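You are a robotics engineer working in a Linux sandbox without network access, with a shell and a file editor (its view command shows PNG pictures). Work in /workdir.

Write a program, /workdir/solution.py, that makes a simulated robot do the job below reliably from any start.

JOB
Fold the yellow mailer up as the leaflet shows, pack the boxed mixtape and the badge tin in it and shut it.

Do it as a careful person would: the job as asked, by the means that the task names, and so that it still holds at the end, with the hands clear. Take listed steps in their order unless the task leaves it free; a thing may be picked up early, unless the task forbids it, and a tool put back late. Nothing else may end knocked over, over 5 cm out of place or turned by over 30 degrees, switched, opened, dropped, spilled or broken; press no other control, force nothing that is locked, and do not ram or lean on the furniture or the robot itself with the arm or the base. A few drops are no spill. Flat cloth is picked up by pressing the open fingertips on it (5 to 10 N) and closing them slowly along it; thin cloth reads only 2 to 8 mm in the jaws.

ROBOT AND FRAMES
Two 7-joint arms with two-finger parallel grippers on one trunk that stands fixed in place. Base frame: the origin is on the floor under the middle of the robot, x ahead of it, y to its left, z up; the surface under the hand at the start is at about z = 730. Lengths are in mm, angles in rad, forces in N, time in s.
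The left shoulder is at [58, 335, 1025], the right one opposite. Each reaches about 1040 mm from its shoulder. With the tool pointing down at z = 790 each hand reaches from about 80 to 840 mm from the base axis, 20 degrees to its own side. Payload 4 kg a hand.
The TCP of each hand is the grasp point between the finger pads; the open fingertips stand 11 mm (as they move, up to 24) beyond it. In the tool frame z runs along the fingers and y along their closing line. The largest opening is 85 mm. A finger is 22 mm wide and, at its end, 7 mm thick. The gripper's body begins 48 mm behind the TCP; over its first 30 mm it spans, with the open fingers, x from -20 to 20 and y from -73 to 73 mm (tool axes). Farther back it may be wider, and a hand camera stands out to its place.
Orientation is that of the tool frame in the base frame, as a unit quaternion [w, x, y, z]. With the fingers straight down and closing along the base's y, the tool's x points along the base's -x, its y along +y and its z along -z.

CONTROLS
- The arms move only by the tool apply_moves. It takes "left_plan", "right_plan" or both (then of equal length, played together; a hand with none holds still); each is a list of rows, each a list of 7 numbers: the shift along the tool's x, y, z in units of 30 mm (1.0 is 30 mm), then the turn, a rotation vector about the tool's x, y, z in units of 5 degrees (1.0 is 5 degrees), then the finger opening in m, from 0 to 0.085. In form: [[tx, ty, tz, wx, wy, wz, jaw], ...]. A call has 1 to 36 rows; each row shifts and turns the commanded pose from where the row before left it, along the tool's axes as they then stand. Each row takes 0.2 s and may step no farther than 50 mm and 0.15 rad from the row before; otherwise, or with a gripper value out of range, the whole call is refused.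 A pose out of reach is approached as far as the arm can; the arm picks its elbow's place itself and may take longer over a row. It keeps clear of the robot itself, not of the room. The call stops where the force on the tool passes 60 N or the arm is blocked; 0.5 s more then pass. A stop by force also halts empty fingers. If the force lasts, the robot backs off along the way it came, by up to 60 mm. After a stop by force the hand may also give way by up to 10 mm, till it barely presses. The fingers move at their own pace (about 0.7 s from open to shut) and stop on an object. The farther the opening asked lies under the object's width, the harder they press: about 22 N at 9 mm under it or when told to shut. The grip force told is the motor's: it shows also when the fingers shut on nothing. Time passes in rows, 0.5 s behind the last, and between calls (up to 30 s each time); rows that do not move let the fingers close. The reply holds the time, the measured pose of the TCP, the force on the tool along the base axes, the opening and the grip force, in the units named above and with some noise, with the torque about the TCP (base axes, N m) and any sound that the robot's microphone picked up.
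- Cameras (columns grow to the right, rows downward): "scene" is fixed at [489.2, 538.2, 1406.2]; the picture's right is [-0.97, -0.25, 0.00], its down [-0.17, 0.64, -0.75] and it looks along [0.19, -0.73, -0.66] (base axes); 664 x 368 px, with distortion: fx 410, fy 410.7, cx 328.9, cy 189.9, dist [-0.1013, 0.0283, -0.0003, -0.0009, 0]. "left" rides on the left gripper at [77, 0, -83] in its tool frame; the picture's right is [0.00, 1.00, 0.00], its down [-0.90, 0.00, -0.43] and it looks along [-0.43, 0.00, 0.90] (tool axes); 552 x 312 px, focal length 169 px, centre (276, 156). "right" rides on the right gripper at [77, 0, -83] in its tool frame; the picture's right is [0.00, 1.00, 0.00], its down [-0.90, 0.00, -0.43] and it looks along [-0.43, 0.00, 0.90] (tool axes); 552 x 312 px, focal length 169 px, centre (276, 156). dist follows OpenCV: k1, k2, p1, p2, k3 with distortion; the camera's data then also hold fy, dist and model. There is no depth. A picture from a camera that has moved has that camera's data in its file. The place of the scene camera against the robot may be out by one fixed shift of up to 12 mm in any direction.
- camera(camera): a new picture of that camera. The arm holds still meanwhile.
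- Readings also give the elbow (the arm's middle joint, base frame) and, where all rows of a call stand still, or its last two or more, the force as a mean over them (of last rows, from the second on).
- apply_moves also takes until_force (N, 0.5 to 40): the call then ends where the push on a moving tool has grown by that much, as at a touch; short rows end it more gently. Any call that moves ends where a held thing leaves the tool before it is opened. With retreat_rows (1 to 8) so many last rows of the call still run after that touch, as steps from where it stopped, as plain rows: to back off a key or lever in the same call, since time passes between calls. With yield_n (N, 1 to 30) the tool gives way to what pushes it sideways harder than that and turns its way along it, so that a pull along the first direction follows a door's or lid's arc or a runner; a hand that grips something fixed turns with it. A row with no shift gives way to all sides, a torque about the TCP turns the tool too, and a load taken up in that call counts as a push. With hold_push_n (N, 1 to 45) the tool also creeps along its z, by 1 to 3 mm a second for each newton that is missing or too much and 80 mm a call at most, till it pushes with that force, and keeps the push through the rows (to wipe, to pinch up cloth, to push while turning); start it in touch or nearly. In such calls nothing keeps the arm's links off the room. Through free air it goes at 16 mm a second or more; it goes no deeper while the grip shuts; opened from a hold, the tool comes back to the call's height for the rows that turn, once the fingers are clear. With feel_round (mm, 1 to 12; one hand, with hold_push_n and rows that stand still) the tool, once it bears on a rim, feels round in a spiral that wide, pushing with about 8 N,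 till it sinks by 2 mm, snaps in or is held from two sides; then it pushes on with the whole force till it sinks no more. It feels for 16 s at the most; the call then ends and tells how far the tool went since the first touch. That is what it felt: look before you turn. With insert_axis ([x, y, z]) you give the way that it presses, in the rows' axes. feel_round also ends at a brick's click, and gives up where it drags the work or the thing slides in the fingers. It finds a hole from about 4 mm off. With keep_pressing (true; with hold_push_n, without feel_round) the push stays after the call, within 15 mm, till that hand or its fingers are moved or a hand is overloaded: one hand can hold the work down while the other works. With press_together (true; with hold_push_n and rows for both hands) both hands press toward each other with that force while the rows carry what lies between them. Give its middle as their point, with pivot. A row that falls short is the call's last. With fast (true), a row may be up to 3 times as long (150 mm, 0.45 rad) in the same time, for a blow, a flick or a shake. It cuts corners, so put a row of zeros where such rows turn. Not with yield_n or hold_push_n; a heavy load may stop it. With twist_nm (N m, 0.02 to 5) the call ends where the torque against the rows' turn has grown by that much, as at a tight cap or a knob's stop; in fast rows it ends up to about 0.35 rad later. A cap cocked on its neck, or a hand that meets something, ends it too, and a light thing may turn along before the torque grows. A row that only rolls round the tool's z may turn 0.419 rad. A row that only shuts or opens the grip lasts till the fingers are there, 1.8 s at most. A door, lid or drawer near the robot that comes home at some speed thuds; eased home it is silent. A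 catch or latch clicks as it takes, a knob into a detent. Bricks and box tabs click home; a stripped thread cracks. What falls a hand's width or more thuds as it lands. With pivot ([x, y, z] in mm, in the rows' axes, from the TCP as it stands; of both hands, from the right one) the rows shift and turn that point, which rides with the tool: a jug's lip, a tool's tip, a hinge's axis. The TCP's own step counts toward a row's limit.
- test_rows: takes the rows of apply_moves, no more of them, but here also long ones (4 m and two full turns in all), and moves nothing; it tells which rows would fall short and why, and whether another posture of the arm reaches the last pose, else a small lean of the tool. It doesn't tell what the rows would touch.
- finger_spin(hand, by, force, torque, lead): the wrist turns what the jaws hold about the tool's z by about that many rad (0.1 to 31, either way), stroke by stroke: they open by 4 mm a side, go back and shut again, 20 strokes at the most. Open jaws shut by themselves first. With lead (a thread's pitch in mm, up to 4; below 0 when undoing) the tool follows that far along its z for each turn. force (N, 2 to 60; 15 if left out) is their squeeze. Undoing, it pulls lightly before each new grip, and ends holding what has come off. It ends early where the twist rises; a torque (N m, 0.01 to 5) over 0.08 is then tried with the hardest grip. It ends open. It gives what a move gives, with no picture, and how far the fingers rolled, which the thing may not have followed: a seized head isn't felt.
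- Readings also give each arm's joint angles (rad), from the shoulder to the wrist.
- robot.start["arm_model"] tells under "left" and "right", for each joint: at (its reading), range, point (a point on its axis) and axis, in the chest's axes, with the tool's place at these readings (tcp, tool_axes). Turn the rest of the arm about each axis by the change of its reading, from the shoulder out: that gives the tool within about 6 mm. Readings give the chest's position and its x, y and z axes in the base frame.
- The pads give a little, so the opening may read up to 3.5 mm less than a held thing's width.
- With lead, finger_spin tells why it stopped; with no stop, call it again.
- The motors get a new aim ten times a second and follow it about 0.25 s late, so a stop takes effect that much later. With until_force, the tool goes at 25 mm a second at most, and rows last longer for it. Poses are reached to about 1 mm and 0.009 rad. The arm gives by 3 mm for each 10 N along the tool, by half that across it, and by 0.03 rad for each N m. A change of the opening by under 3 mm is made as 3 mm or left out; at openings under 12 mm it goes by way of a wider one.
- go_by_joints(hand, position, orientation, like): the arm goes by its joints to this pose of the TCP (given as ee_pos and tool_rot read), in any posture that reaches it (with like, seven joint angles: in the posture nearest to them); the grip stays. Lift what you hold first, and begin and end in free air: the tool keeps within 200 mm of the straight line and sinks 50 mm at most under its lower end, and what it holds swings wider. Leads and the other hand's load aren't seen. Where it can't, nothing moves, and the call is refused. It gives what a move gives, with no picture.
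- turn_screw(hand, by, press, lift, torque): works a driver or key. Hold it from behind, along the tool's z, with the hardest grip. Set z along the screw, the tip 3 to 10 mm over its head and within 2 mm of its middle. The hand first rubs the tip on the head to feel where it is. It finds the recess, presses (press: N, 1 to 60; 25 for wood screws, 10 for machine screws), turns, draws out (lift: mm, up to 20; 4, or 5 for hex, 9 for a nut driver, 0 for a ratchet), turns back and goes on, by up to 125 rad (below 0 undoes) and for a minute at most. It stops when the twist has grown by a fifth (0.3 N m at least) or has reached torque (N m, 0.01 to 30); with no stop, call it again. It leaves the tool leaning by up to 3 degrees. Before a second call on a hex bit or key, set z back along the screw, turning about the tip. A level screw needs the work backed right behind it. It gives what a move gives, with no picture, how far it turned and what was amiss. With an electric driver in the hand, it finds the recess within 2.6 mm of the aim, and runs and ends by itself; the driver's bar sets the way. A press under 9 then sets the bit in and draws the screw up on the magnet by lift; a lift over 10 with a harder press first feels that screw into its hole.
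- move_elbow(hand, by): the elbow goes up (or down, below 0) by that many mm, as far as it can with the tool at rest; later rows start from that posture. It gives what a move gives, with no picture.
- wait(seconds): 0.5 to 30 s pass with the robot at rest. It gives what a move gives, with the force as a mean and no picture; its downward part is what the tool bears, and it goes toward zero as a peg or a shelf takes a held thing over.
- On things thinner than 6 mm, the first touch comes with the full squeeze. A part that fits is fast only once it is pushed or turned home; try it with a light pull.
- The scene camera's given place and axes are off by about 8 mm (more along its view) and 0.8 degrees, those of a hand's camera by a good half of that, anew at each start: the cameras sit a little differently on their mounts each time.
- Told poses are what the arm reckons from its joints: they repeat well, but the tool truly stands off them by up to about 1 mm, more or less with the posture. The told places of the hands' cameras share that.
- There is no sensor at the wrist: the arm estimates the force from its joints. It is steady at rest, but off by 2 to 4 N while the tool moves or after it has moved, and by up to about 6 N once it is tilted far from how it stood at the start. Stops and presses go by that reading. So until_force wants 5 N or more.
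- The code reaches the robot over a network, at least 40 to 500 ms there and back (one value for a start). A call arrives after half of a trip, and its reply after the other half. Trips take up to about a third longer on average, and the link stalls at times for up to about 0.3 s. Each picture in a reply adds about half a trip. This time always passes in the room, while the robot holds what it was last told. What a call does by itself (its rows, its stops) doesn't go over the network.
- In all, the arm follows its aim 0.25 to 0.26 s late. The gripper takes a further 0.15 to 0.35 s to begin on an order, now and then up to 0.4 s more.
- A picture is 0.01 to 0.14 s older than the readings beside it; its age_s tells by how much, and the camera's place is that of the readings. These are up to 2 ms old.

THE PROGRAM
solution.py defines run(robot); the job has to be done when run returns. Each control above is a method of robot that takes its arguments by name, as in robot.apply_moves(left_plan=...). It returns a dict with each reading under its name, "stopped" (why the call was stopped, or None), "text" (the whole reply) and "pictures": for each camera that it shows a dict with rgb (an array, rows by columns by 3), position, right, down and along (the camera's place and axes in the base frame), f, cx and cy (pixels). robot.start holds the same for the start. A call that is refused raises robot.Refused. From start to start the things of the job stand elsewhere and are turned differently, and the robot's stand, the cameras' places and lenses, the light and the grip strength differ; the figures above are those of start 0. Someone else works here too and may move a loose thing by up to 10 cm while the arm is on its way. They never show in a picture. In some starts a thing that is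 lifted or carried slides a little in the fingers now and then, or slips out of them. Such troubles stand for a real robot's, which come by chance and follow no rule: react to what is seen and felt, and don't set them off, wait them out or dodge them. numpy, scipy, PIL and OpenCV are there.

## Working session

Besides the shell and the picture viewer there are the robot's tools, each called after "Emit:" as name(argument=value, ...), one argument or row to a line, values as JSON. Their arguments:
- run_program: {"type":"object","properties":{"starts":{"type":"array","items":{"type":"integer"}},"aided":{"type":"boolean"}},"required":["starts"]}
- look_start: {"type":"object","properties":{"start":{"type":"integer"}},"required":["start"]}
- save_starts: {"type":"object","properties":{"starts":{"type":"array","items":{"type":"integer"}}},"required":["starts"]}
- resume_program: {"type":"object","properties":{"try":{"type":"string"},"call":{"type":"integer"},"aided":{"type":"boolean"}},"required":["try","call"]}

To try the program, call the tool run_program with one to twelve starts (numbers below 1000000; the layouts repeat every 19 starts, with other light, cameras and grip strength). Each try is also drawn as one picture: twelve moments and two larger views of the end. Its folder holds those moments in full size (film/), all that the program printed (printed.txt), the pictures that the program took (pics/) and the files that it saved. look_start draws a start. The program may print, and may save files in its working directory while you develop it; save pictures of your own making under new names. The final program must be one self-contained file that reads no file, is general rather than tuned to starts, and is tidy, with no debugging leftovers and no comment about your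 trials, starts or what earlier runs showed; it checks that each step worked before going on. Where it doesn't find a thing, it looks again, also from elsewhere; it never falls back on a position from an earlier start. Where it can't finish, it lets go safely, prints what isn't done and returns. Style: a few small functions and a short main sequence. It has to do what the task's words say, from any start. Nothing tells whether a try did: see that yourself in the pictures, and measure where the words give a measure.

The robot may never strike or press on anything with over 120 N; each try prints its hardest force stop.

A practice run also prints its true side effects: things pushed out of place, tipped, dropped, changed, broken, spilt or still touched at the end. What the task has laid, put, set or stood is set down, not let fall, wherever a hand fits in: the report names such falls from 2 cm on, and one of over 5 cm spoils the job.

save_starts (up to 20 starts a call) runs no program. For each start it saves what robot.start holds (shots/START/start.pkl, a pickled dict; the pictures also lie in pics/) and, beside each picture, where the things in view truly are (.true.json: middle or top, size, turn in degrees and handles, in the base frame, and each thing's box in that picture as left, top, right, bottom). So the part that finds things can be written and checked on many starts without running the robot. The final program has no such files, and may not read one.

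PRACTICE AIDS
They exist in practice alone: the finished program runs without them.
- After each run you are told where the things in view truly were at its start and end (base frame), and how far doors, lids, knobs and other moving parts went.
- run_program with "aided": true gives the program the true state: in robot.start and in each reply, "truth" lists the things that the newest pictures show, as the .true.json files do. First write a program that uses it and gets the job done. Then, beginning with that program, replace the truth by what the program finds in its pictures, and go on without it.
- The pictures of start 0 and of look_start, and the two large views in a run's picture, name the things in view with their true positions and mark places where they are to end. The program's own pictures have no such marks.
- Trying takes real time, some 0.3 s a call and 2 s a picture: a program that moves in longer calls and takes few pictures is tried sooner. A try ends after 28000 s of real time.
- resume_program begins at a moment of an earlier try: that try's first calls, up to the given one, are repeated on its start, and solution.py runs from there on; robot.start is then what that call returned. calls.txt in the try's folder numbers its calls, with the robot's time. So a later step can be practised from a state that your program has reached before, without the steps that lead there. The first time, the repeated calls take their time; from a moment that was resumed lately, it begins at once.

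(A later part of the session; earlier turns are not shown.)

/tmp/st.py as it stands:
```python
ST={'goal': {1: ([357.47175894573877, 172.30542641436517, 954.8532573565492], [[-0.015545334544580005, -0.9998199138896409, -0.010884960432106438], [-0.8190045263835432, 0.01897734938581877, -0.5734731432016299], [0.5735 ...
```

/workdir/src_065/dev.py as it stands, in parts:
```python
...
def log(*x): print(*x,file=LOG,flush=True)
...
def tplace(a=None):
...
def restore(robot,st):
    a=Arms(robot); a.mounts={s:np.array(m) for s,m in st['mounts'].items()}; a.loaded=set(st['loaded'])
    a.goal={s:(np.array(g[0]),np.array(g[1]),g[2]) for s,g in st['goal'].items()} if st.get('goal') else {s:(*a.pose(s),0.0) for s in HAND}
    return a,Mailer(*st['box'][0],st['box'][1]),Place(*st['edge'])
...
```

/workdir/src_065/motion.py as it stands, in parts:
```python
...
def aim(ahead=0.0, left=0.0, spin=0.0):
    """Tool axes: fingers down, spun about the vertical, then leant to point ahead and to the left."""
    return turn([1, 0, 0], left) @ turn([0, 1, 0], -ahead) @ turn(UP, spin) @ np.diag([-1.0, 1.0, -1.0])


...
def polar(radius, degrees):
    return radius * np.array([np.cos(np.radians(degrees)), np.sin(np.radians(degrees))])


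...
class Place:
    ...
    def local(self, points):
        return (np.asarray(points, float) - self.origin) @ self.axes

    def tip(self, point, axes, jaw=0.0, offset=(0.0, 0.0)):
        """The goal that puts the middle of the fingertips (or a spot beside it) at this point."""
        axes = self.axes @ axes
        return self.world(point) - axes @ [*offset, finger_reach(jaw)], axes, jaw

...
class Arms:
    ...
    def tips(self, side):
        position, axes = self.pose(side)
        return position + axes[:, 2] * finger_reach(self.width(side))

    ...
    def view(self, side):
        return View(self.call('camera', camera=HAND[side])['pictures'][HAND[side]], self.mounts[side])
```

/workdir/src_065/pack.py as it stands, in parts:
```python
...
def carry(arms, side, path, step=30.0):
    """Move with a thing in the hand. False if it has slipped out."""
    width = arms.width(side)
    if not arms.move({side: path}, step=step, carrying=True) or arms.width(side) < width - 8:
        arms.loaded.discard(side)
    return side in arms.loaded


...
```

```bash
cd /workdir && cat src/vision.py src/dev.py; cat lg.sh mk.sh rs.py sm.py strip.py
```

```text
# ---------------------------------------------------------------- seeing

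def tints(rgb):
    """For each colour: its strength in each pixel, and which pixels have it. Blue takes in the tin's white glare."""
    r, g, b = cv2.GaussianBlur(np.asarray(rgb, np.float32), (0, 0), 0.6).transpose(2, 0, 1)
    least, most = np.min([r, g, b], 0), np.max([r, g, b], 0)
    strength = {'yellow': np.minimum(r, g) - b, 'pink': r - g, 'green': g - r, 'blue': b - np.maximum(r, g),
                'black': least - most}
    limit = {'yellow': 0.34 * most + 7, 'pink': 0.3 * most + 6, 'green': 0.14 * most + 3, 'blue': 27 - 0.12 * b,
             'black': 0.1 * most - 26}
    hue = {'yellow': r > 0.8 * g, 'pink': b > 0.75 * g, 'green': g > 0.92 * b, 'blue': b > 0, 'black': most < 150}
    return {colour: (strength[colour], hue[colour] & (strength[colour] > limit[colour])) for colour in strength}


def sample(image, pixels):
    """The image's values at these pixels, 0 outside it."""
    pixels = np.asarray(pixels, np.float32)
    return cv2.remap(image.astype(np.float32), pixels[..., 0], pixels[..., 1], cv2.INTER_LINEAR)


class View:
    """A picture of a hand's camera. Its mount is the camera's error: a shift (mm) and a turn (mrad) in its axes."""

    def __init__(self, picture, mount):
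        self.mount, self.f = mount, picture['f']
        self.position, self.centre = np.array(picture['position']), np.array([picture['cx'], picture['cy']]) - 0.5
        self.axes = np.array([picture['right'], picture['down'], picture['along']])
        self.tints = tints(picture['rgb'])

    def camera(self):
        axes = Rotation.from_rotvec(self.mount[3:] / 1000).as_matrix() @ self.axes
        return self.position + self.mount[:3] @ self.axes, axes

    def project(self, points):
        position, axes = self.camera()
        local = (points - position) @ axes.T
        return self.centre + self.f * local[..., :2] / np.maximum(local[..., 2:], 10.0)

    def ground(self, pixel, z):
        """Where the ray through this pixel comes down to this height."""
        position, axes = self.camera()
        ray = np.append((pixel - self.centre) / self.f, 1.0) @ axes
        return position + ray * (z - position[2]) / min(ray[2], -0.05)

    def draw(self, faces):
        """The silhouette of the faces that look toward the camera, and their edges as pairs of corners."""
        pixels, first, edges = self.project(np.vstack(faces)).astype(np.float32), 0, []
        mask = np.zeros(self.tints['green'][1].shape, np.uint8)
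        for face in faces:
            ring = np.arange(first, first + len(face))
            if cv2.contourArea(pixels[ring], oriented=True) < 0:
                cv2.fillConvexPoly(mask, np.round(pixels[ring] * 16).astype(np.int32), 1, shift=4)
                edges += zip(ring, np.roll(ring, 1))
            first += len(face)
        return mask, edges

    def outline(self, faces):
        """Points along the silhouette, as weights on the faces' corners, and the outward normals there."""
        (mask, edges), pixels = self.draw(faces), self.project(np.vstack(faces))
        weights, normals = [np.zeros((0, len(pixels)))], [np.zeros((0, 2))]
        for i, j in edges:
            way = pixels[j] - pixels[i]
            n = min(int(np.linalg.norm(way) / 2.5), 200)
            if n:
                part = np.zeros((n, len(pixels)))
                part[:, j] = (np.arange(n) + 0.5) / n
                part[:, i] = 1 - part[:, j]
                weights.append(part)
                normals.append(np.tile([way[1], -way[0]] / np.linalg.norm(way), (n, 1)))
        weights, normals = np.vstack(weights), np.vstack(normals)
        if not len(weights):
            return weights, normals
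        beyond = (weights @ pixels)[:, None] + normals[:, None] * np.array([[2.0], [3.5]])
        free = sample(1 - mask, beyond).min(1) > 0.9
        return weights[free], normals[free]

    def edge_offsets(self, colour, pixels, normals, reach):
        """How far along each normal the colour ends, NaN where it does not within reach."""
        strength, mask = self.tints[colour]
        offsets = np.arange(-reach - 2, reach + 2.1, 0.5)
        lines = pixels[:, None] + normals[:, None] * offsets[:, None]
        level, inside = sample(strength, lines), sample(mask, lines)
        fall = level[:, :-4] - level[:, 4:]
        ends = (inside[:, :-8] > 0.5) & (inside[:, 8:] < 0.5)
        score = np.where(ends, fall[:, 2:-2], 0) / (1 + (offsets[4:-4] / reach) ** 2)
        best = score.argmax(1)
        a, b, c = (fall[np.arange(len(best)), best + k] for k in (1, 2, 3))
        peak = np.clip((a - c) / np.minimum(2 * (a - 2 * b + c), -1e-3), -1, 1)
        bleed = 0.0 if colour == 'black' else 0.4      # a bright colour looks a little larger than it is
        return np.where(score.max(1) > 5, offsets[4:-4][best] + 0.5 * peak - bleed, np.nan)

    def agreement(self, colour, faces):
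        """Counts of pixels: that bear these faces out, that speak against them, and where they may be hidden."""
        model, seen = self.draw(faces)[0], self.tints[colour][1]
        near = cv2.connectedComponents((model | seen).astype(np.uint8))[1]
        stray = np.isin(near, np.unique(near[model > 0])) & (cv2.dilate(model, np.ones((3, 3))) == 0)
        missing, bare = ~seen & (cv2.erode(model, np.ones((3, 3))) > 0), self.tints['green'][1]
        return np.array([np.sum(seen & (model > 0)), np.sum(stray | missing & bare), np.sum(missing & ~bare)])


def fit(sights, values, spreads, mounts=(), reaches=(10, 7, 5, 3, 3, 2, 2)):
    """Adjust values and mounts till in each sight (view, colour, shape) the outline lies on the colour's edge."""
    values = np.array(values, float)
    unknowns = [(values, i) for i in range(len(values))] + [(mount, i) for mount in mounts for i in range(6)]
    spreads = np.concatenate([spreads] + [[5, 5, 5, 8, 8, 8]] * len(mounts))
    moved = np.zeros(len(unknowns))

    def corner_pixels():
        corners = {shape: np.vstack(shape(values)) for shape in {shape for _, _, shape in sights}}
        return [view.project(corners[shape]) for view, _, shape in sights]
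    for reach in reaches:
        before, slopes = corner_pixels(), []
        for array, i in unknowns:
            array[i] += 0.1
            slopes.append([(after - pixels) / 0.1 for after, pixels in zip(corner_pixels(), before)])
            array[i] -= 0.1
        rows, gaps = [np.zeros((0, len(unknowns)))], [[]]
        for k, (view, colour, shape) in enumerate(sights):
            weights, normals = view.outline(shape(values))
            if len(weights):
                gap = view.edge_offsets(colour, weights @ before[k], normals, reach)
                found = ~np.isnan(gap)
                rows.append(np.transpose([np.sum(weights @ slope[k] * normals, 1) for slope in slopes])[found])
                gaps.append(gap[found])
        rows, gaps, step = np.vstack(rows), np.concatenate(gaps), np.zeros(len(unknowns))
        for _ in range(4):
            trusted = rows.T / (1 + ((gaps - rows @ step) / (0.3 * reach)) ** 2) ** 2
            step = np.linalg.solve(trusted @ rows + np.diag(spreads ** -2.0), trusted @ gaps - moved / spreads ** 2)
        moved += step
        for (array, i), change in zip(unknowns, step):
            array[i] += change
    return values


def match(views, colour, faces):
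    """From 0 to 1: how well the views bear these faces out."""
    good, bad, _ = sum(view.agreement(colour, faces) for view in views)
    return good / (good + bad + 10)


def search(views, box, span, turns):
    """The pose round the mailer's present one at which it best covers the yellow."""
    shifts, faces = np.arange(-span, span + 1, 8.0), box.faces()
    grid = np.array([(x, y, 0) for x in shifts for y in shifts])
    scores = np.zeros((len(turns), len(grid)))
    middles = box.local([face.mean(0) for face in faces])
    for view in views:
        yellow = view.tints['yellow'][1].astype(np.uint8)
        border = np.exp(-(cv2.distanceTransform(yellow, 2, 3) + cv2.distanceTransform(1 - yellow, 2, 3)) ** 2 / 32)
        rim = box.local(view.outline(faces)[0] @ np.vstack(faces))
        for k, by in enumerate(turns):
            turned = Place(*box.pose + (0, 0, by))
            for image, points in ((border, rim[::len(rim) // 80 + 1]), (yellow, middles)):
                if len(points):
                    scores[k] += sample(image, view.project(grid[:, None] + turned.world(points))).mean(1)
    k, i = np.unravel_index(scores.argmax(), scores.shape)
    return box.pose + (*grid[i][:2], turns[k])


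def fit_mailer(views, pose, folds):
    """The mailer with these folds, fitted from this pose. Once it stands, its loose panels may lean a little."""
    play = {'front': 2, 'back': 2, 'lid': 2, 'tuck': 3}
    play.update({(name, s): by for name, by in (('wing', 4), ('front ear', 10), ('back ear', 10)) for s in HAND})
    loose = list(play) if folds.get('back') and not folds.get('lid') else []

    def mailer(values):
        return Mailer(*values[:3], {**folds, **dict(zip(loose, values[3:]))})

    def shape(values):
        return mailer(values).faces()
    return mailer(fit([(view, 'yellow', shape) for view in views], [*pose, *(folds.get(name, 0) for name in loose)],
                      [30, 30, 10, *map(play.get, loose)]))


def measure_mailer(views, box, made):
    """The mailer as the views show it, or None. A fold just made may have sprung back by any amount."""
    def support(name, angle):
        faces = Mailer(*seen.pose, {**seen.folds, name: angle}).faces()
        return sum(view.agreement('yellow', faces) for view in views) @ (0, -1, -0.5)
    for span in (0, 128):
        folds = {**box.folds, **made}
        pose = search(views, Mailer(*box.pose, folds), span, np.arange(-40, 41, 5)) if span else box.pose
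        seen = fit_mailer(views, pose, folds)
        for name, angle in made.items():
            other = max(np.arange(angle - 30, -41, -10), key=lambda a: support(name, a))
            if support(name, other) > support(name, seen.folds[name]) + 120:
                folds[name] = other
                seen = fit_mailer(views, seen.pose, folds)
        if match(views, 'yellow', seen.faces()) > 0.93:
            return Mailer(*seen.pose, folds)
    return None


def guess_things(view, kind, on):
    """The thing in each of its postures, set on each patch of its colour. Glare may cut a patch in two."""
    mask = view.tints[kind.colour][1].astype(np.uint8)
    masks = [cv2.morphologyEx(mask, cv2.MORPH_CLOSE, np.ones((size, size))) for size in (3, 25)]
    blobs = [blob for each in masks for blob in cv2.findContours(each, cv2.RETR_EXTERNAL, cv2.CHAIN_APPROX_SIMPLE)[0]]
    for x, y, wide, high in {cv2.boundingRect(blob) for blob in blobs if cv2.contourArea(blob) > 25}:
        spot = view.ground(np.array([x + wide / 2, y + high / 2]) - 0.5, TABLE + 10)
        if 400 < spot[0] < 1000 and abs(spot[1]) < 540:
            for yaw, standing in kind.postures:
                thing = kind(*spot[:2], yaw, standing, on)
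                for _ in range(2):
                    pixels = view.project(np.vstack(thing.faces()))
                    thing.move_to(*thing.pose + spot - view.ground((pixels.min(0) + pixels.max(0)) / 2, TABLE + 10))
                yield thing


def measure_thing(views, kind, expected=None, on=0.0):
    """The mixtape or the tin as the views show it, or None."""
    guesses = [thing for view in views for thing in guess_things(view, kind, on)] + [expected] * bool(expected)

    def score(thing):
        return match(views, kind.colour, thing.faces())

    def fitted(thing):
        def shape(values):
            return kind(*values, thing.standing, on).faces()
        pose = fit([(view, kind.colour, shape) for view in views], thing.pose, [10, 10, 10], reaches=(6, 4, 3, 2, 2))
        return kind(*pose, thing.standing, on)
    best = max(map(fitted, sorted(guesses, key=score)[-5:]), key=score, default=None)
    return best if best and score(best) > 0.85 else None


def table_edge(views):
    """A place on the table's front edge, straight ahead of the robot, its x pointing into the table."""
    xs, ys = np.arange(380.0, 600.0), np.arange(-400.0, 401.0, 8)
    points = []
    for view in views:
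        pixels = view.project(np.array([[(x, y, TABLE) for x in xs] for y in ys]))
        (strength, green), yellow = view.tints['green'], view.tints['yellow'][1]
        level, on, off = sample(strength, pixels), sample(green, pixels), sample(~green & ~yellow, pixels)
        rise = np.where((off[:, :-12] > 0.9) & (on[:, 12:] > 0.9), level[:, 8:-4] - level[:, 4:-8], 0)
        points += [(xs[6 + line.argmax()], y) for line, y in zip(rise, ys) if line.max() > 4]
    if len(points) < 20:
        return None
    x, y = np.transpose(points)
    near = np.abs(x - np.median(x)) < 15
    for limit in (8, 4, 3):
        slope, edge = np.polyfit(y[near], x[near], 1)
        near = np.abs(x - edge - slope * y) < limit
    return Place(edge, 0, -np.degrees(slope))


import pickle,sys
np.set_printoptions(precision=1, suppress=True, linewidth=200)
KNOWN={'stopped','text','time','chest position','chest axes','truth','pictures','arm_model','taken'}|{h+'_'+k for h in('left','right') for k in ('ee_pos','tool_rot','force','ft_torque','grip_width','grip_force','joint angles','elbow')}
_call=Arms.call; NC=[0]; SEEN={}; AR=[None]; LOG=open('log.txt','w')
def log(*x): print(*x,file=LOG,flush=True)
def who():
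    f=sys._getframe(2); out=[]
    while f and len(out)<2:
        if f.f_code.co_name not in('move','travel','call','_dcall','view','press','rise','attempt','carry') and f.f_code.co_name[0]!='<': out.append(f.f_code.co_name)
        f=f.f_back
    return '<'.join(out)
def _dcall(self,control,**o):
    AR[0]=self; r=_call(self,control,**o); NC[0]+=1; w=who()
    odd=[(k,v) for k,v in r.items() if k not in KNOWN and not any(x in k for x in ('joints allow','mean force','so far','still pressing','stopped in'))]
    if control=='camera':
        T={x['name']:x for x in r.get('truth') or []}; SEEN.update(T); SEEN['now']=T; c=o['camera']; s=1 if c=='left' else -1
        pickle.dump(dict(r['pictures'][c],truth=r.get('truth'),side=s,tag=w,width=self.width(s),pose=self.pose(s),mount=self.mounts[s].copy()),open('snap_%03d_%s_%s.pkl'%(NC[0],c[0],w.replace('<','-')),'wb'))
    else: log(NC[0],'%.0fs'%r['time'],w,*[f"{HAND[s][0]} z{self.tips(s)[2]-730:.0f} w{self.width(s):.1f} F{np.round(r[HAND[s]+'_force']).astype(int)}" for s in HAND],r.get('stopped') or '',str(odd)[:200] if odd else '')
    return r
Arms.call=_dcall
def short(k): return k[14:].replace('left ','L').replace('right ','R').replace(' wall','').replace('front ear','Fe').replace('back ear','Be').replace('lid wing','wing')
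def tplace(a=None):
    T=SEEN['now'] if a is None else {x['name']:x for x in a.state['truth']}; m=T['yellow mailer']; c=np.array(m['centre']); yaw=m['yaw']+90
    if yaw>90: yaw-=180
    piv={'right outer wall':(0,-103.2),'left outer wall':(0,103.2),'front wall':(-52.5,0),'back wall':(52.5,0)}
    A=[(0,0)];B=[c[:2]]
    for k,v in piv.items():
        if 'yellow mailer '+k in T: A.append(v); B.append(T['yellow mailer '+k]['pivot'][:2])
    A=np.array(A,float);B=np.array(B,float); a0=A-A.mean(0); b0=B-B.mean(0)
    w=3000.; r=np.radians(yaw)
    th=np.arctan2((a0[:,0]*b0[:,1]-a0[:,1]*b0[:,0]).sum()+w*np.sin(r),(a0*b0).sum()+w*np.cos(r))
    o=B.mean(0)-turn(UP,np.degrees(th))[:2,:2]@A.mean(0)
    return Place(o[0],o[1],np.degrees(th))
_mm,_mt=measure_mailer,measure_thing; LAST={}
def measure_mailer(views,box,made):
    r=_mm(views,box,made); T=SEEN.get('now',{}); ch={short(k):round(v['now']) for k,v in sorted(T.items()) if 'now' in v and abs(v['now']-LAST.get(k,0))>2.5}
    LAST.update({k:v['now'] for k,v in T.items() if short(k) in ch})
    log(NC[0],'  BOX',who(),r and r.pose,r and 'moved %s m%.3f'%(r.pose-box.pose,match(views,'yellow',r.faces())),r and 'yellow mailer' in T and 'err %s'%(r.pose-tplace().pose),r and {k:r.folds[k] for k in made if r.folds[k]!=made[k]} or '',ch or '')
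    return r
def measure_thing(views,kind,expected=None,on=0.0):
    r=_mt(views,kind,expected,on); t=next((v for k,v in SEEN.get('now',{}).items() if kind.name in k),None)
    log(NC[0],'  THING',who(),kind.name,r and (r.pose,r.standing,'%.2f'%match(views,kind.colour,r.faces())),t and ('true',t['centre'],(t['yaw']+180)%180-90,t.get('tilt')))
    return r
def frames():
    f=sys._getframe(); d={}
    while f:
        if f.f_code.co_name=='run': d=f.f_locals
        f=f.f_back
    return d
STATES={}
_mv=Arms.move
def _dump(self):
    d=frames(); b,e=d.get('box'),d.get('edge')
    STATES[NC[0]]=dict(goal={s:(g[0].tolist(),g[1].tolist(),float(g[2])) for s,g in self.goal.items()},mounts={s:m.tolist() for s,m in self.mounts.items()},loaded=list(self.loaded),
        box=b and (b.pose.tolist(),{k:float(v) for k,v in b.folds.items()}),edge=e and e.pose.tolist())
    open('states.txt','a').write('%d %r\n'%(NC[0],STATES[NC[0]]))
_c2=Arms.call
def call(self,control,**o):
    _dump(self); return _c2(self,control,**o)
Arms.call=call
def restore(robot,st):
    a=Arms(robot); a.mounts={s:np.array(m) for s,m in st['mounts'].items()}; a.loaded=set(st['loaded'])
    a.goal={s:(np.array(g[0]),np.array(g[1]),g[2]) for s,g in st['goal'].items()} if st.get('goal') else {s:(*a.pose(s),0.0) for s in HAND}
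    return a,Mailer(*st['box'][0],st['box'][1]),Place(*st['edge'])
def peek(a,s,tag=''):
    a.view(s); T=SEEN['now']; log('   PEEK',tag,{short(k):round(v['now']) for k,v in sorted(T.items()) if 'now' in v},'yellow mailer' in T and tplace().pose)
#!/bin/bash
# lg.sh run from to
awk -v a=$2 -v b=$3 '$1>=a && $1<=b' runs/$1/log.txt | sed -e 's/stopped in row \([0-9]*\) ([a-z]* hand): the force on the tool changed.*/TOUCH r\1/' -e 's/np.int64//g' -e 's/  */ /g' -e 's/<[a-z_]*//' | cut -c1-200
#!/bin/bash
# ./mk.sh final | ./mk.sh [tN.py]
cd /workdir; S="src/motion.py src/model.py src/vision.py src/look.py src/fold.py src/pack.py src/main.py"
if [ "$1" = final ]; then cat $S > solution.py; else cat $S src/dev.py "$@" > solution.py; fi
"""rs.py run call testfile : builds solution.py with ST = the state before call+1"""
import sys,os
st=[l.split(' ',1)[1] for l in open(f'runs/{sys.argv[1]}/states.txt') if l.split(' ',1)[0]==sys.argv[2]][-1]
open('/tmp/st.py','w').write('ST='+st); os.system('./mk.sh /tmp/st.py '+sys.argv[3])
import glob,re,sys
for f in sorted(sum([glob.glob(f'runs/{a}*/log.txt') for a in sys.argv[1:]],[])):
    L=open(f).read().split('\n'); out=[]
    for l in L:
        m=re.search(r'moved \[\s*(\S+)\s+(\S+)\s+(\S+)\s*\]',l)
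        if m and (max(abs(float(m[1])),abs(float(m[2])))>7 or abs(float(m[3]))>4.5): out.append('%s %s'%(l.split()[0]+l.split()[2][7:],' '.join(m.groups())))
        if 'BOX' in l and 'None' in l: out.append(l.split()[0]+' boxNone')
        if 'BOX' in l and re.search(r': \(?(np\.)?int64|: np',l): out.append(l.split()[0]+' sprung')
        if 'THING' in l and 'None (' in l: out.append(l.split()[0]+' thingNone')
        if 'left the tool' in l and re.search('put_in|close_on|lay_down',l): out.append(l.split()[0]+' SLIP')
    c=lambda k: sum(k in l for l in L)
    print(f[5:-8],'slide',c(' slide_blank<')//4,'ears',c(' fold_ears<')//4,'close',c(' close_on<'),'drag',c(' drag<'),'latch',c(' latch_wall')//6,'click',c('heard'),'shut',c(' shut_lid<'),out)
import sys,glob,os
from PIL import Image,ImageDraw
d,a,b=sys.argv[1],int(sys.argv[2]),int(sys.argv[3])
P=[p for p in sorted(glob.glob('runs/%s/pics/*.png'%d)) if a<=int(os.path.basename(p)[:3])<=b]
cols=4; W,H=368,208; im=Image.new('RGB',(W*cols,H*((len(P)+cols-1)//cols)))
for k,p in enumerate(P):
    x=Image.open(p).convert('RGB').resize((W,H),Image.LANCZOS); ImageDraw.Draw(x).text((3,3),os.path.basename(p),fill='white'); im.paste(x,(k%cols*W,k//cols*H))
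im.save('mont.png'); print(len(P))
```

```bash
cd /workdir && python sm.py 065; ls runs | grep 065; ./lg.sh 065_start220 120 175
```

```text
065_start220 slide 1 ears 2 close 9 drag 0 latch 2 click 2 shut 13 ['140<packed 13.6 -7. -7.1']
065_start222 slide 1 ears 2 close 12 drag 0 latch 2 click 2 shut 5 ['155 SLIP', '163 thingNone']
065_start301 slide 1 ears 2 close 9 drag 0 latch 2 click 2 shut 4 []
065_start302 slide 1 ears 2 close 12 drag 0 latch 2 click 2 shut 5 ['130 SLIP', '136 thingNone', '138 thingNone']
065_start303 slide 1 ears 2 close 9 drag 4 latch 2 click 2 shut 5 []
065_start304 slide 1 ears 2 close 9 drag 0 latch 2 click 2 shut 5 []
065_start305 slide 1 ears 2 close 9 drag 0 latch 2 click 2 shut 4 []
065_start306 slide 1 ears 2 close 9 drag 4 latch 2 click 2 shut 5 []
065_start307 slide 1 ears 2 close 9 drag 0 latch 2 click 2 shut 5 []
065_start308 slide 1 ears 2 close 9 drag 0 latch 2 click 2 shut 13 ['130 SLIP']
065_start309 slide 1 ears 2 close 9 drag 4 latch 2 click 2 shut 5 []
065_start310 slide 1 ears 2 close 9 drag 4 latch 2 click 2 shut 5 []
065_start220
065_start222
065_start301
065_start302
065_start303
065_start304
065_start305
065_start306
065_start307
065_start308
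065_start309
065_start310
120 247s hold_wall l z205 w0.0 F[-1 0 -1] r z72 w50.0 F[0 9 6] 
121 249s hold_wall l z205 w0.0 F[-1 0 -1] r z62 w50.5 F[1 8 8] TOUCH r5
122 250s hold_wall l z205 w0.0 F[-1 0 -1] r z62 w50.5 F[ 0 7 36] 
123 251s inspect l z205 w0.0 F[-1 -1 0] r z62 w50.5 F[ 0 7 36] 
124 BOX inspect [558.1 -0. -0.5] moved [ 0.4 -0. -0.1] m0.982 err [-0.3 -0.6 -0.3] {'back': 89}
125 254s find l z221 w85.3 F[0 0 0] r z62 w50.5 F[ 0 8 36] 
126 THING find mixtape (array([671.1, 383.9, 1.6]), False, '0.99') ('true', [670.0, 385.0, 738.0], 1.0, 180)
127 255s approach l z105 w85.3 F[ 1 -1 0] r z62 w50.5 F[ 0 8 36] 
128 THING approach mixtape (array([670.4, 383.4, 1.6]), False, '1.00') ('true', [670.0, 385.0, 738.0], 1.0, 180)
129 256s approach l z35 w85.3 F[-1 -1 0] r z62 w50.5 F[ 0 8 36] 
130 THING approach mixtape (array([671.4, 383. , 3.4]), False, '1.00') ('true', [670.0, 385.0, 738.0], 1.0, 180)
131 258s close_on l z12 w85.3 F[ 0 -1 0] r z62 w50.5 F[ 0 8 36] 
132 261s close_on l z6 w69.7 F[0 0 0] r z62 w50.5 F[ 0 8 36] 
133 261s close_on l z20 w69.7 F[ 1 -1 -1] r z62 w50.5 F[ 0 8 36] 
134 266s put_in l z61 w69.7 F[-1 1 9] r z61 w50.0 F[ 1 5 36] 
135 267s put_in l z59 w69.7 F[0 0 0] r z61 w50.0 F[ 1 5 37] TOUCH r3
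136 268s put_in l z60 w69.7 F[ 1 0 -1] r z61 w50.0 F[ 1 5 37] 
137 270s put_in l z62 w75.3 F[0 0 0] r z61 w50.5 F[ 1 5 37] 
138 272s put_in l z115 w75.3 F[ 1 0 -2] r z61 w50.5 F[ 1 5 37] 
139 273s inspect l z205 w0.0 F[ 0 -2 -1] r z61 w50.5 F[ 2 6 37] 
140 BOX inspect [571.7 -7.1 -7.7] moved [13.6 -7. -7.1] m0.961 err [-0.4 -1.4 0.3] 
141 274s packed l z206 w0.0 F[-1 -1 -1] r z61 w50.5 F[ 1 5 36] 
142 THING packed mixtape (array([568.2, 27.4, -2.7]), False, '0.99') ('true', [569.0, 31.0, 741.0], -2.0, 180)
143 276s leave_wall l z206 w0.0 F[ 1 -1 0] r z105 w50.0 F[ 2 10 5] 
144 278s inspect l z205 w0.0 F[ 1 -1 0] r z205 w0.0 F[1 5 2] 
146 BOX inspect [572.1 -5.5 -7.8] moved [ 0.4 1.5 -0.1] m0.964 err [-0.9 -0.5 0. ] {'Lwing': 13}
147 281s hold_wall l z72 w49.7 F[-1 -1 -2] r z205 w0.0 F[2 4 2] 
148 283s hold_wall l z62 w50.0 F[ 0 -1 0] r z204 w0.0 F[1 4 2] TOUCH r5
149 284s hold_wall l z62 w50.0 F[-4 0 34] r z205 w0.0 F[1 4 2] 
150 285s inspect l z62 w50.0 F[-4 0 36] r z205 w0.0 F[3 4 1] 
151 BOX inspect [571.6 -5.9 -7.6] moved [-0.5 -0.4 0.1] m0.966 err [-1.4 -0.9 0.2] 
152 288s find l z62 w50.5 F[-4 0 36] r z220 w84.8 F[ 1 2 -1] 
153 THING find badge tin (array([ 693. , -391.6, 0. ]), False, '0.98') ('true', [694.0, -392.0, 740.0], 8.0, 0)
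154 290s approach l z62 w50.5 F[-4 0 36] r z111 w84.8 F[1 1 0] 
155 THING approach badge tin (array([ 693.3, -391.3, 0. ]), False, '0.99') ('true', [694.0, -392.0, 740.0], 8.0, 0)
156 291s approach l z62 w50.5 F[-3 0 36] r z45 w84.8 F[1 2 0] 
157 THING approach badge tin (array([ 693.2, -390.8, 0. ]), False, '0.99') ('true', [694.0, -392.0, 740.0], 8.0, 0)
158 293s close_on l z62 w50.5 F[-4 0 36] r z20 w84.8 F[1 1 0] 
159 295s close_on l z62 w50.5 F[-4 0 36] r z12 w49.7 F[0 1 1] 
160 296s close_on l z62 w50.5 F[-4 0 36] r z26 w49.7 F[ 1 0 -1] 
161 301s put_in l z62 w50.5 F[-2 0 36] r z57 w49.7 F[ 1 2 -1] 
162 303s put_in l z62 w50.0 F[-3 0 36] r z18 w49.7 F[ 1 2 -1] 
163 304s put_in l z62 w50.0 F[-2 0 36] r z18 w49.7 F[-1 1 0] 
164 306s put_in l z62 w50.0 F[-3 0 36] r z18 w55.9 F[-2 2 -2] 
165 308s put_in l z62 w50.0 F[-3 0 36] r z109 w56.4 F[ 1 2 -1] 
166 310s inspect l z62 w50.0 F[-3 0 36] r z205 w0.0 F[2 5 3] 
167 BOX inspect [572.3 -5.9 -7.6] moved [0.6 0. 0. ] m0.996 err [-0.7 -0.6 0.4] 
168 311s packed l z62 w50.0 F[-3 0 36] r z205 w0.0 F[2 6 4] 
169 THING packed badge tin (array([568.5, -59.5, 0. ]), False, '0.97') ('true', [569.0, -60.0, 743.0], 1.0, 0)
170 313s leave_wall l z100 w49.7 F[ 0 -1 -1] r z204 w0.0 F[1 5 3] 
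171 316s inspect l z205 w0.0 F[ 0 0 -2] r z204 w0.0 F[0 4 3] 
173 BOX inspect [572.3 -6. -7.8] moved [ 0.1 -0.1 -0.2] m0.997 err [-0.7 -0.7 0.1] 
174 318s come_beside l z205 w0.0 F[ 0 0 -2] r z112 w44.0 F[1 9 6] 
175 320s fold_tuck l z205 w0.0 F[-1 0 -2] r z112 w2.7 F[2 7 6] 
```

```bash
cd /workdir && ./lg.sh 065_start308 120 150; ./lg.sh 065_start302 120 160;  ./lg.sh 065_start222 150 185; ls runs/065_start220 | head -20; ls runs/065_start220/pics | wc -l; cat runs/065_start220/printed.txt | head
```

```text
120 BOX inspect [558.4 -1.7 -0.2] moved [-0. -0.7 0. ] m0.975 err [-1. -0.8 -0.4] 
121 270s find l z221 w85.1 F[1 1 0] r z62 w50.5 F[ 1 -3 36] 
122 THING find mixtape (array([664.6, 382.7, 3.2]), False, '0.99') ('true', [664.0, 383.0, 738.0], 3.0, 180)
123 272s approach l z103 w85.1 F[1 1 0] r z62 w50.5 F[ 1 -3 36] 
124 THING approach mixtape (array([662.9, 382.3, 2.9]), False, '1.00') ('true', [664.0, 383.0, 738.0], 3.0, 180)
125 273s approach l z36 w85.1 F[1 1 1] r z62 w50.5 F[ 1 -3 37] 
126 THING approach mixtape (array([662.8, 381.7, 2.7]), False, '0.99') ('true', [664.0, 383.0, 738.0], 3.0, 180)
127 276s close_on l z12 w85.1 F[0 1 0] r z62 w50.5 F[ 1 -3 37] 
128 278s close_on l z8 w69.3 F[0 1 1] r z62 w50.5 F[ 1 -3 36] 
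129 279s close_on l z21 w69.3 F[ 1 1 -1] r z62 w50.5 F[ 1 -3 37] 
130 284s put_in l z56 w4.3 F[0 1 0] r z62 w50.8 F[-1 -3 37] stopped in row 18 (left hand): the held thing left the tool; the commanded pose is now the measured one 
131 286s put_in l z66 w75.6 F[0 0 0] r z62 w50.8 F[ 0 -3 37] 
132 287s put_in l z116 w75.6 F[0 0 0] r z62 w50.8 F[ 0 -3 37] 
133 289s inspect l z205 w0.0 F[1 1 0] r z62 w50.5 F[ 0 -4 37] 
134 BOX inspect [562. -3.3 -2.3] moved [ 3.6 -1.6 -2.1] m0.974 err [-1.4 -0.3 -0.3] 
135 290s packed l z205 w0.0 F[0 1 0] r z62 w50.8 F[ 0 -4 37] 
136 THING packed mixtape (array([573.6, 30.9, -9.4]), False, '0.99') ('true', [571.0, 35.0, 741.0], -2.0, 180)
137 293s leave_wall l z205 w0.0 F[0 1 0] r z102 w50.5 F[ 1 -1 -1] 
138 295s inspect l z205 w0.0 F[ 0 2 -1] r z205 w0.0 F[ 1 0 -2] 
140 BOX inspect [562. -2.8 -2.3] moved [-0.1 0.5 0. ] m0.968 err [-1.4 0.2 -0.4] 
141 299s hold_wall l z73 w50.2 F[0 2 1] r z205 w0.0 F[ 0 -1 -1] 
142 300s hold_wall l z63 w50.2 F[0 1 2] r z205 w0.0 F[-1 -1 -1] TOUCH r5
143 302s hold_wall l z62 w50.5 F[-2 3 35] r z205 w0.0 F[-1 -1 -1] 
144 303s inspect l z62 w50.5 F[-2 4 35] r z205 w0.0 F[-1 -1 0] 
145 BOX inspect [562.1 -2.7 -2. ] moved [0.1 0.1 0.4] m0.963 err [-1.2 0.4 0.1] 
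146 306s find l z62 w50.5 F[-2 3 35] r z220 w85.1 F[ 0 0 -2] 
147 THING find badge tin (array([ 735.7, -232.1, 0. ]), False, '0.99') ('true', [735.0, -231.0, 740.0], 15.0, 0)
148 307s approach l z62 w50.5 F[-2 3 35] r z111 w85.1 F[ 2 1 -2] 
149 THING approach badge tin (array([ 736.3, -230.7, 0. ]), False, '0.99') ('true', [735.0, -231.0, 740.0], 15.0, 0)
150 309s approach l z62 w50.5 F[-1 3 35] r z45 w85.1 F[1 2 0] 
120 BOX inspect [555.7 0.1 0.1] moved [ 0.6 0.4 -0.1] m0.979 err [-1. 0. 0.] 
121 283s find l z220 w84.7 F[ 1 -1 2] r z62 w50.0 F[ 0 -3 35] 
122 THING find mixtape (array([669.6, 383.4, 1.5]), False, '0.99') ('true', [670.0, 383.0, 738.0], 1.0, 180)
123 285s approach l z103 w84.7 F[ 2 -1 1] r z62 w50.0 F[ 0 -4 35] 
124 THING approach mixtape (array([670.5, 384. , 1.6]), False, '1.00') ('true', [670.0, 383.0, 738.0], 1.0, 180)
125 287s approach l z37 w84.7 F[ 1 -1 1] r z62 w50.0 F[ 0 -3 35] 
126 THING approach mixtape (array([669.4, 383.4, 1.3]), False, '1.00') ('true', [670.0, 383.0, 738.0], 1.0, 180)
127 289s close_on l z13 w84.7 F[ 0 -2 3] r z62 w50.0 F[ 0 -4 35] 
128 292s close_on l z8 w68.8 F[ 0 -2 4] r z62 w50.0 F[ 0 -3 35] 
129 293s close_on l z20 w68.8 F[-1 -1 -1] r z62 w50.0 F[ 0 -3 35] 
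130 294s put_in l z17 w17.8 F[ 0 -1 1] r z62 w50.0 F[ 1 -4 36] stopped in row 1 (left hand): the held thing left the tool; the commanded pose is now the measured one 
131 297s put_in l z26 w75.5 F[ 0 -2 1] r z62 w50.0 F[ 0 -3 35] 
132 298s put_in l z115 w75.5 F[ 0 -2 1] r z62 w50.0 F[ 0 -3 35] 
133 301s inspect l z206 w0.0 F[2 0 0] r z62 w50.0 F[ 1 -3 35] 
134 BOX inspect [555.2 -0.1 0.3] moved [-0.5 -0.1 0.2] m0.977 err [-1.5 -0.1 0.3] 
135 303s packed l z206 w0.0 F[ 1 -1 0] r z62 w50.0 F[ 0 -3 35] 
136 THING packed mixtape None ('true', [687.0, 385.0, 738.0], 1.0, 180)
137 305s packed l z205 w0.0 F[-1 -3 0] r z62 w50.0 F[ 0 -3 34] 
138 THING packed mixtape None ('true', [687.0, 385.0, 738.0], 1.0, 180)
139 307s find l z221 w85.1 F[ 0 -1 1] r z62 w50.0 F[ 1 -3 35] 
140 THING find mixtape (array([686.2, 385.4, 0.7]), False, '0.99') ('true', [687.0, 385.0, 738.0], 1.0, 180)
141 309s approach l z103 w85.1 F[-1 -2 0] r z62 w50.0 F[ 1 -3 35] 
142 THING approach mixtape (array([686.8, 385.1, 1.4]), False, '1.00') ('true', [687.0, 385.0, 738.0], 1.0, 180)
143 311s approach l z37 w85.1 F[ 0 -2 2] r z62 w50.0 F[ 2 -3 35] 
144 THING approach mixtape (array([687.5, 385. , 0.7]), False, '1.00') ('true', [687.0, 385.0, 738.0], 1.0, 180)
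145 313s close_on l z13 w85.1 F[2 0 2] r z62 w50.0 F[ 1 -3 35] 
146 315s close_on l z8 w68.8 F[ 1 -2 3] r z62 w50.0 F[ 1 -3 35] 
147 316s close_on l z23 w68.8 F[0 0 0] r z62 w50.0 F[ 1 -2 35] 
148 321s put_in l z58 w68.8 F[-1 -2 2] r z62 w50.0 F[ 2 -1 34] 
149 323s put_in l z21 w68.8 F[-1 -1 5] r z62 w49.6 F[ 2 -2 34] 
150 324s put_in l z21 w68.8 F[-1 -2 5] r z62 w49.6 F[ 1 -2 34] 
151 327s put_in l z22 w73.3 F[ 2 -1 0] r z62 w49.6 F[ 1 -2 35] 
152 328s put_in l z117 w75.1 F[ 1 -2 0] r z62 w49.6 F[ 0 -2 36] 
153 330s inspect l z207 w0.0 F[ 2 -2 0] r z62 w49.6 F[ 1 -2 36] 
154 BOX inspect [554.9 -0.1 0.7] moved [-0.3 -0.1 0.3] m0.999 err [-1.3 -0.4 0.1] 
155 332s packed l z206 w0.0 F[ 1 -2 -1] r z62 w49.6 F[ 1 -2 35] 
156 THING packed mixtape (array([559.4, 28. , 4.8]), False, '0.99') ('true', [559.0, 27.0, 741.0], 1.0, 180)
157 334s leave_wall l z206 w0.0 F[ 0 -2 0] r z103 w49.6 F[ 1 -2 1] 
158 336s inspect l z206 w0.0 F[ 2 -1 0] r z204 w0.0 F[ 0 -1 2] 
160 BOX inspect [554.5 -0.1 0.8] moved [-0.4 -0. 0.1] m0.999 err [-1.6 -0.3 0.2] 
150 312s approach l z63 w50.8 F[-2 1 36] r z45 w85.3 F[-2 0 1] 
151 THING approach badge tin (array([ 743.5, -259.1, 0. ]), False, '0.99') ('true', [744.0, -261.0, 740.0], 6.0, 0)
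152 314s close_on l z63 w50.8 F[-2 0 36] r z21 w85.3 F[-2 -1 1] 
153 317s close_on l z63 w50.8 F[-2 0 36] r z11 w49.7 F[-1 -3 1] 
154 318s close_on l z63 w50.8 F[-2 0 36] r z26 w49.7 F[1 0 1] 
155 320s put_in l z63 w50.4 F[-2 0 36] r z23 w10.4 F[-1 0 0] stopped in row 7 (right hand): the held thing left the tool; the commanded pose is now the measured one 
156 322s put_in l z63 w50.4 F[-2 0 36] r z27 w56.5 F[-2 0 1] 
157 323s put_in l z63 w50.4 F[-2 0 36] r z111 w56.5 F[-1 0 1] 
158 325s inspect l z63 w50.4 F[-2 0 36] r z205 w0.0 F[-2 -1 1] 
159 BOX inspect [553.9 1.4 0.2] moved [ 0.2 -0.1 -0.1] m0.999 err [-1.4 0.4 0.1] 
160 327s packed l z63 w50.4 F[-2 0 36] r z205 w0.0 F[-2 0 1] 
161 THING packed badge tin (array([ 662.4, -297.5, 0. ]), False, '0.90') ('true', [665.0, -300.0, 740.0], 6.0, 0)
162 328s packed l z63 w50.4 F[-2 0 36] r z205 w0.0 F[-2 0 0] 
163 THING packed badge tin None ('true', [665.0, -300.0, 740.0], 6.0, 0)
164 331s find l z63 w50.4 F[-2 0 36] r z221 w85.3 F[-1 0 -1] 
165 THING find badge tin (array([ 666. , -299.1, 0. ]), False, '0.98') ('true', [665.0, -300.0, 740.0], 6.0, 0)
166 332s approach l z63 w50.4 F[-2 0 36] r z112 w85.3 F[-2 1 0] 
167 THING approach badge tin (array([ 665. , -297.6, 0. ]), False, '0.99') ('true', [665.0, -300.0, 740.0], 6.0, 0)
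168 334s approach l z63 w50.4 F[-2 0 36] r z45 w85.3 F[0 0 0] 
169 THING approach badge tin (array([ 665.2, -297.6, 0. ]), False, '0.97') ('true', [665.0, -300.0, 740.0], 6.0, 0)
170 336s close_on l z62 w50.4 F[-2 0 36] r z21 w85.3 F[-1 -1 1] 
171 339s close_on l z62 w50.4 F[-2 0 36] r z11 w49.7 F[-1 -1 3] 
172 340s close_on l z62 w50.4 F[-2 0 36] r z25 w49.7 F[ 0 -1 0] 
173 344s put_in l z62 w50.4 F[-1 0 36] r z57 w49.7 F[-2 -2 0] 
174 346s put_in l z62 w50.4 F[-2 0 36] r z18 w49.7 F[-1 -1 0] 
175 347s put_in l z62 w50.4 F[-1 0 36] r z18 w49.7 F[-1 -1 1] 
176 349s put_in l z62 w50.4 F[-2 0 36] r z19 w56.2 F[-1 0 0] 
177 350s put_in l z62 w50.4 F[-2 0 36] r z111 w56.5 F[-2 -1 0] 
178 352s inspect l z62 w50.4 F[-2 0 36] r z205 w0.0 F[-1 0 0] 
179 BOX inspect [554.1 0.7 0.3] moved [ 0.2 -0.7 0.1] m0.999 err [-1.3 0.2 -0. ] 
180 354s packed l z62 w50.4 F[-2 -1 36] r z205 w0.0 F[-1 -1 0] 
181 THING packed badge tin (array([557.1, -52.3, 0. ]), False, '0.97') ('true', [558.0, -54.0, 743.0], 7.0, 0)
182 356s leave_wall l z102 w50.4 F[ 0 -1 0] r z204 w0.0 F[-1 -1 0] 
183 359s inspect l z206 w0.0 F[0 0 0] r z204 w0.0 F[-2 -1 1] 
185 BOX inspect [553.8 0.2 0.2] moved [-0.3 -0.4 -0. ] m1.000 err [-1.6 -0.1 -0. ] 
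calls.txt
film
film.png
log.txt
pics
printed.txt
snap_004_l_survey-run.pkl
snap_005_r_survey-run.pkl
snap_007_l_survey-run.pkl
snap_008_r_survey-run.pkl
snap_010_l_survey-run.pkl
snap_011_r_survey-run.pkl
snap_014_l_approach-lay_down.pkl
snap_016_l_approach-lay_down.pkl
snap_026_l_find-set_aside.pkl
snap_028_l_slide_blank-fold_back_wall.pkl
snap_029_r_slide_blank-fold_back_wall.pkl
snap_034_l_inspect-slide_blank.pkl
snap_035_r_inspect-slide_blank.pkl
snap_046_l_inspect-fold_back_wall.pkl
120
Stopped: could not shut lid. Not done: shut the mailer.
```

```bash
cd /workdir && python strip.py 065_start220 128 142; ls runs/065_start220/pics | sed -n 1,400p | tr '\n' ' ' | cut -c1-3000
```

```text
3
000_left.json 000_left.png 000_right.json 000_right.png 000_scene.json 000_scene.png 005_left.json 005_left.png 006_right.json 006_right.png 008_left.json 008_left.png 009_right.json 009_right.png 012_left.json 012_left.png 013_right.json 013_right.png 017_left.json 017_left.png 019_left.json 019_left.png 032_left.json 032_left.png 035_left.json 035_left.png 036_right.json 036_right.png 042_left.json 042_left.png 043_right.json 043_right.png 058_left.json 058_left.png 072_right.json 072_right.png 080_right.json 080_right.png 085_right.json 085_right.png 101_right.json 101_right.png 109_left.json 109_left.png 116_left.json 116_left.png 122_left.json 122_left.png 136_left.json 136_left.png 139_left.json 139_left.png 140_right.json 140_right.png 147_left.json 147_left.png 148_right.json 148_right.png 154_left.json 154_left.png 156_left.json 156_left.png 158_left.json 158_left.png 160_left.json 160_left.png 171_left.json 171_left.png 173_left.json 173_left.png 176_left.json 176_left.png 177_right.json 177_right.png 183_right.json 183_right.png 185_right.json 185_right.png 187_right.json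 187_right.png 189_right.json 189_right.png 200_right.json 200_right.png 202_right.json 202_right.png 206_left.json 206_left.png 207_right.json 207_right.png 216_left.json 216_left.png 217_right.json 217_right.png 226_left.json 226_left.png 227_right.json 227_right.png 236_left.json 236_left.png 237_right.json 237_right.png 242_left.json 242_left.png 251_left.json 251_left.png 252_right.json 252_right.png 257_left.json 257_left.png 265_left.json 265_left.png 266_right.json 266_right.png 271_left.json 271_left.png 279_left.json 279_left.png 280_right.json 280_right.png 
```

```bash
cd /workdir && ls runs/065_start220/film; sed -n 155,172p runs/065_start220/calls.txt | cut -c1-250; python strip.py 065_start220 156 177
```

```text
00_0s.png
01_26s.png
02_43s.png
03_66s.png
04_94s.png
05_128s.png
06_154s.png
07_198s.png
08_250s.png
09_313s.png
10_369s.png
11_455s.png
155 289.9 s camera
156 291.0 s apply_moves
157 291.1 s camera
158 292.8 s apply_moves
159 295.4 s apply_moves
160 296.4 s apply_moves
161 300.8 s apply_moves
162 303.0 s apply_moves
163 303.9 s apply_moves
164 305.7 s apply_moves
165 307.5 s apply_moves
166 310.2 s apply_moves
167 310.3 s camera
168 311.2 s apply_moves
169 311.3 s camera
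170 313.3 s apply_moves
171 315.9 s apply_moves
172 316.0 s camera
7
```

View /workdir/mont.png

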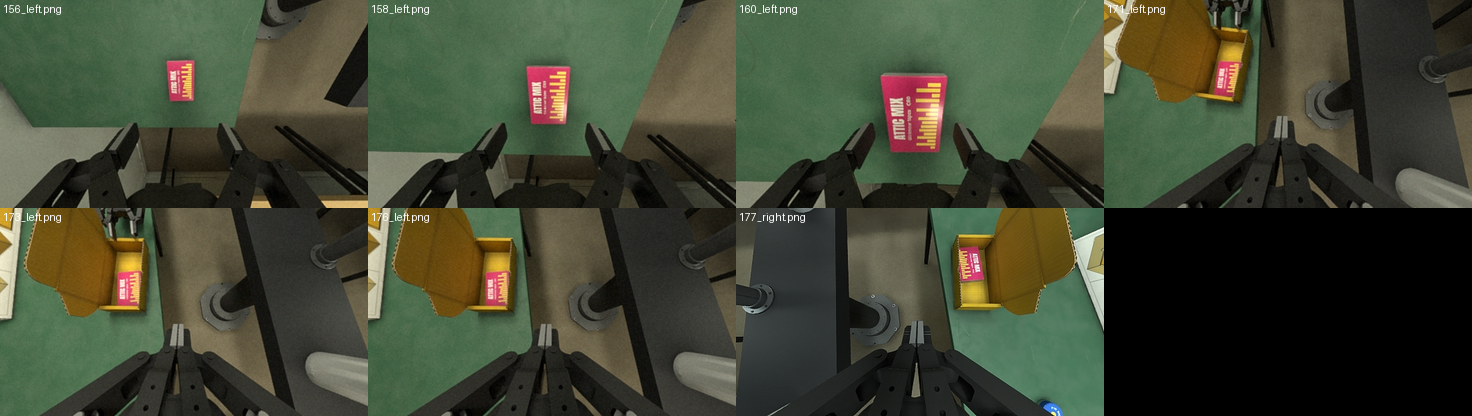

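```bash
cd /workdir && cat > t19.py <<'EOF'

def tp(a,box,tag):
    a.view(1); T=SEEN['now']; t=next((v for k,v in T.items() if 'mixtape' in k),None)
    log(NC[0],'   TP',tag,'tips',box.local(a.tips(1)),t and ('tape',box.local(t['centre']),t['yaw'],t.get('tilt')),'yellow mailer' in T and tplace().pose)
    if tag=='start': log(t)
def run(robot):
    arms,box,edge=restore(robot,ST)
    side=1; width=69; lowered=28
    def holding(rise, y=lowered, ahead=0.0):
        x, z = polar(rise, 99)
        return *box.tip((4 + x + ahead, y, 22 + z), aim(ahead=9, spin=90 * side), width)[:2], 0
    tp(arms,box,'start')
    for k,g in enumerate([holding(5, 300 * side, 110), holding(5, 300 * side), holding(55, 230 * side), holding(55,170), holding(55,130),holding(55,80),holding(55), holding(35)]):
        carry(arms,1,[g]); tp(arms,box,k)
EOF
python rs.py 065_start220 133 t19.py
```

```text
(no output)
```

Emit:
resume_program(
  try="runs/065_start220",
  call=133,
  aided=true,
)

```text
start 220: the program ran to its end; ended at 273 s after 17 calls; force stops 0; side effects: tape mailer front is still touched; tape mailer right roll is still touched; order tape is still touched; picture: runs/066_start220/film.png
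truly, at the start (base frame, mm): yellow mailer middle [602.0, -96.0, 731.0], turned -81.0 degrees; boxed mixtape middle [692.0, 231.0, 764.0], turned -63.0 degrees; yellow mailer inside top [606.0, -95.0, 733.0], turned -81.0 degrees; badge tin middle [694.0, -392.0, 740.0], turned -82.0 degrees; yellow mailer right front ear middle [546.0, -229.0, 731.0], turned to -0.0 degrees (shut 90.0, open 0.0); yellow mailer right inner wall middle [630.0, -277.0, 731.0], turned to 0.0 degrees (shut 90.0, open 0.0); yellow mailer right wall top middle [626.0, -250.0, 731.0], turned to 0.0 degrees (shut 90.0, open 0.0); yellow mailer left inner wall middle [573.0, 85.0, 731.0], turned to 0.0 degrees (shut 90.0, open 0.0); yellow mailer right outer wall middle [622.0, -222.0, 731.0], turned to 0.0 degrees (shut 90.0, open 0.0); yellow mailer left wall top middle [577.0, 58.0, 731.0], turned to 0.0 degrees (shut 90.0, open 0.0); yellow mailer left outer wall middle [582.0, 31.0, 731.0], turned to 0.0 degrees (shut 90.0, open 0.0); yellow mailer left front ear middle [508.0, 13.0, 731.0], turned to -0.0 degrees (shut 90.0, open 0.0); yellow mailer left back ear middle [657.0, 37.0, 731.0], turned to 0.0 degrees (shut 90.0, open 0.0); yellow mailer right back ear middle [696.0, -205.0, 731.0], turned to 0.0 degrees (shut 90.0, open 0.0); yellow mailer front wall middle [526.0, -108.0, 731.0], turned to 0.0 degrees (shut 90.0, open 0.0); yellow mailer left lid wing middle [736.0, 36.0, 731.0], turned to 0.0 degrees (shut 90.0, open 0.0)
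truly, at the end (base frame, mm): yellow mailer middle [566.0, -3.0, 731.0], turned -94.0 degrees; boxed mixtape middle [558.0, 31.0, 786.0], turned -92.0 degrees; yellow mailer inside top [570.0, -3.0, 733.0], turned -94.0 degrees; badge tin middle [694.0, -392.0, 740.0], turned -82.0 degrees; yellow mailer right wall top middle [558.0, -102.0, 780.0], turned to 94.2 degrees (shut 90.0, open 0.0); yellow mailer right outer wall middle [558.0, -106.0, 756.0], turned to 90.5 degrees (shut 90.0, open 0.0); yellow mailer right lid wing middle [609.0, -116.0, 833.0], turned to 1.7 degrees (shut 90.0, open 0.0); yellow mailer front wall middle [513.0, 1.0, 756.0], turned to 89.4 degrees (shut 90.0, open 0.0); yellow mailer left wall top middle [574.0, 97.0, 780.0], turned to 92.3 degrees (shut 90.0, open 0.0); yellow mailer lid middle [618.0, -7.0, 831.0], turned to 1.2 degrees (shut 90.0, open 0.0); yellow mailer left inner wall middle [573.0, 93.0, 756.0], turned to 86.9 degrees (shut 90.0, open 0.0); yellow mailer back wall middle [618.0, -7.0, 756.0], turned to 89.5 degrees (shut 90.0, open 0.0); yellow mailer left outer wall middle [574.0, 100.0, 756.0], turned to 89.4 degrees (shut 90.0, open 0.0); yellow mailer left back ear middle [603.0, 94.0, 755.0], turned to 89.4 degrees (shut 90.0, open 0.0); yellow mailer left lid wing middle [627.0, 102.0, 833.0], turned to -0.4 degrees (shut 90.0, open 0.0); yellow mailer tuck flap middle [617.0, -7.0, 903.0], turned to 0.3 degrees (shut 90.0, open 0.0)
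truly, parts that move: yellow mailer right front ear turns from 90 (shut) to 0 (open) degrees: -0 at the start, -63 to 164.3 on the way, 90 at the end; yellow mailer right inner wall turns from 90 (shut) to 0 (open) degrees: 0 at the start, 0 to 109.3 on the way, 86.3 at the end; yellow mailer right wall top turns from 90 (shut) to 0 (open) degrees: 0 at the start, 0 to 94.2 on the way, 94.2 at the end; yellow mailer left inner wall turns from 90 (shut) to 0 (open) degrees: 0 at the start, 0 to 111.6 on the way, 86.9 at the end; yellow mailer right outer wall turns from 90 (shut) to 0 (open) degrees: 0 at the start, 0 to 90.6 on the way, 90.5 at the end; yellow mailer left wall top turns from 90 (shut) to 0 (open) degrees: 0 at the start, -0.1 to 93.8 on the way, 92.3 at the end; yellow mailer left outer wall turns from 90 (shut) to 0 (open) degrees: 0 at the start, 0 to 90.6 on the way, 89.4 at the end; yellow mailer left front ear turns from 90 (shut) to 0 (open) degrees: -0 at the start, -63 to 164.3 on the way, 89.4 at the end
```

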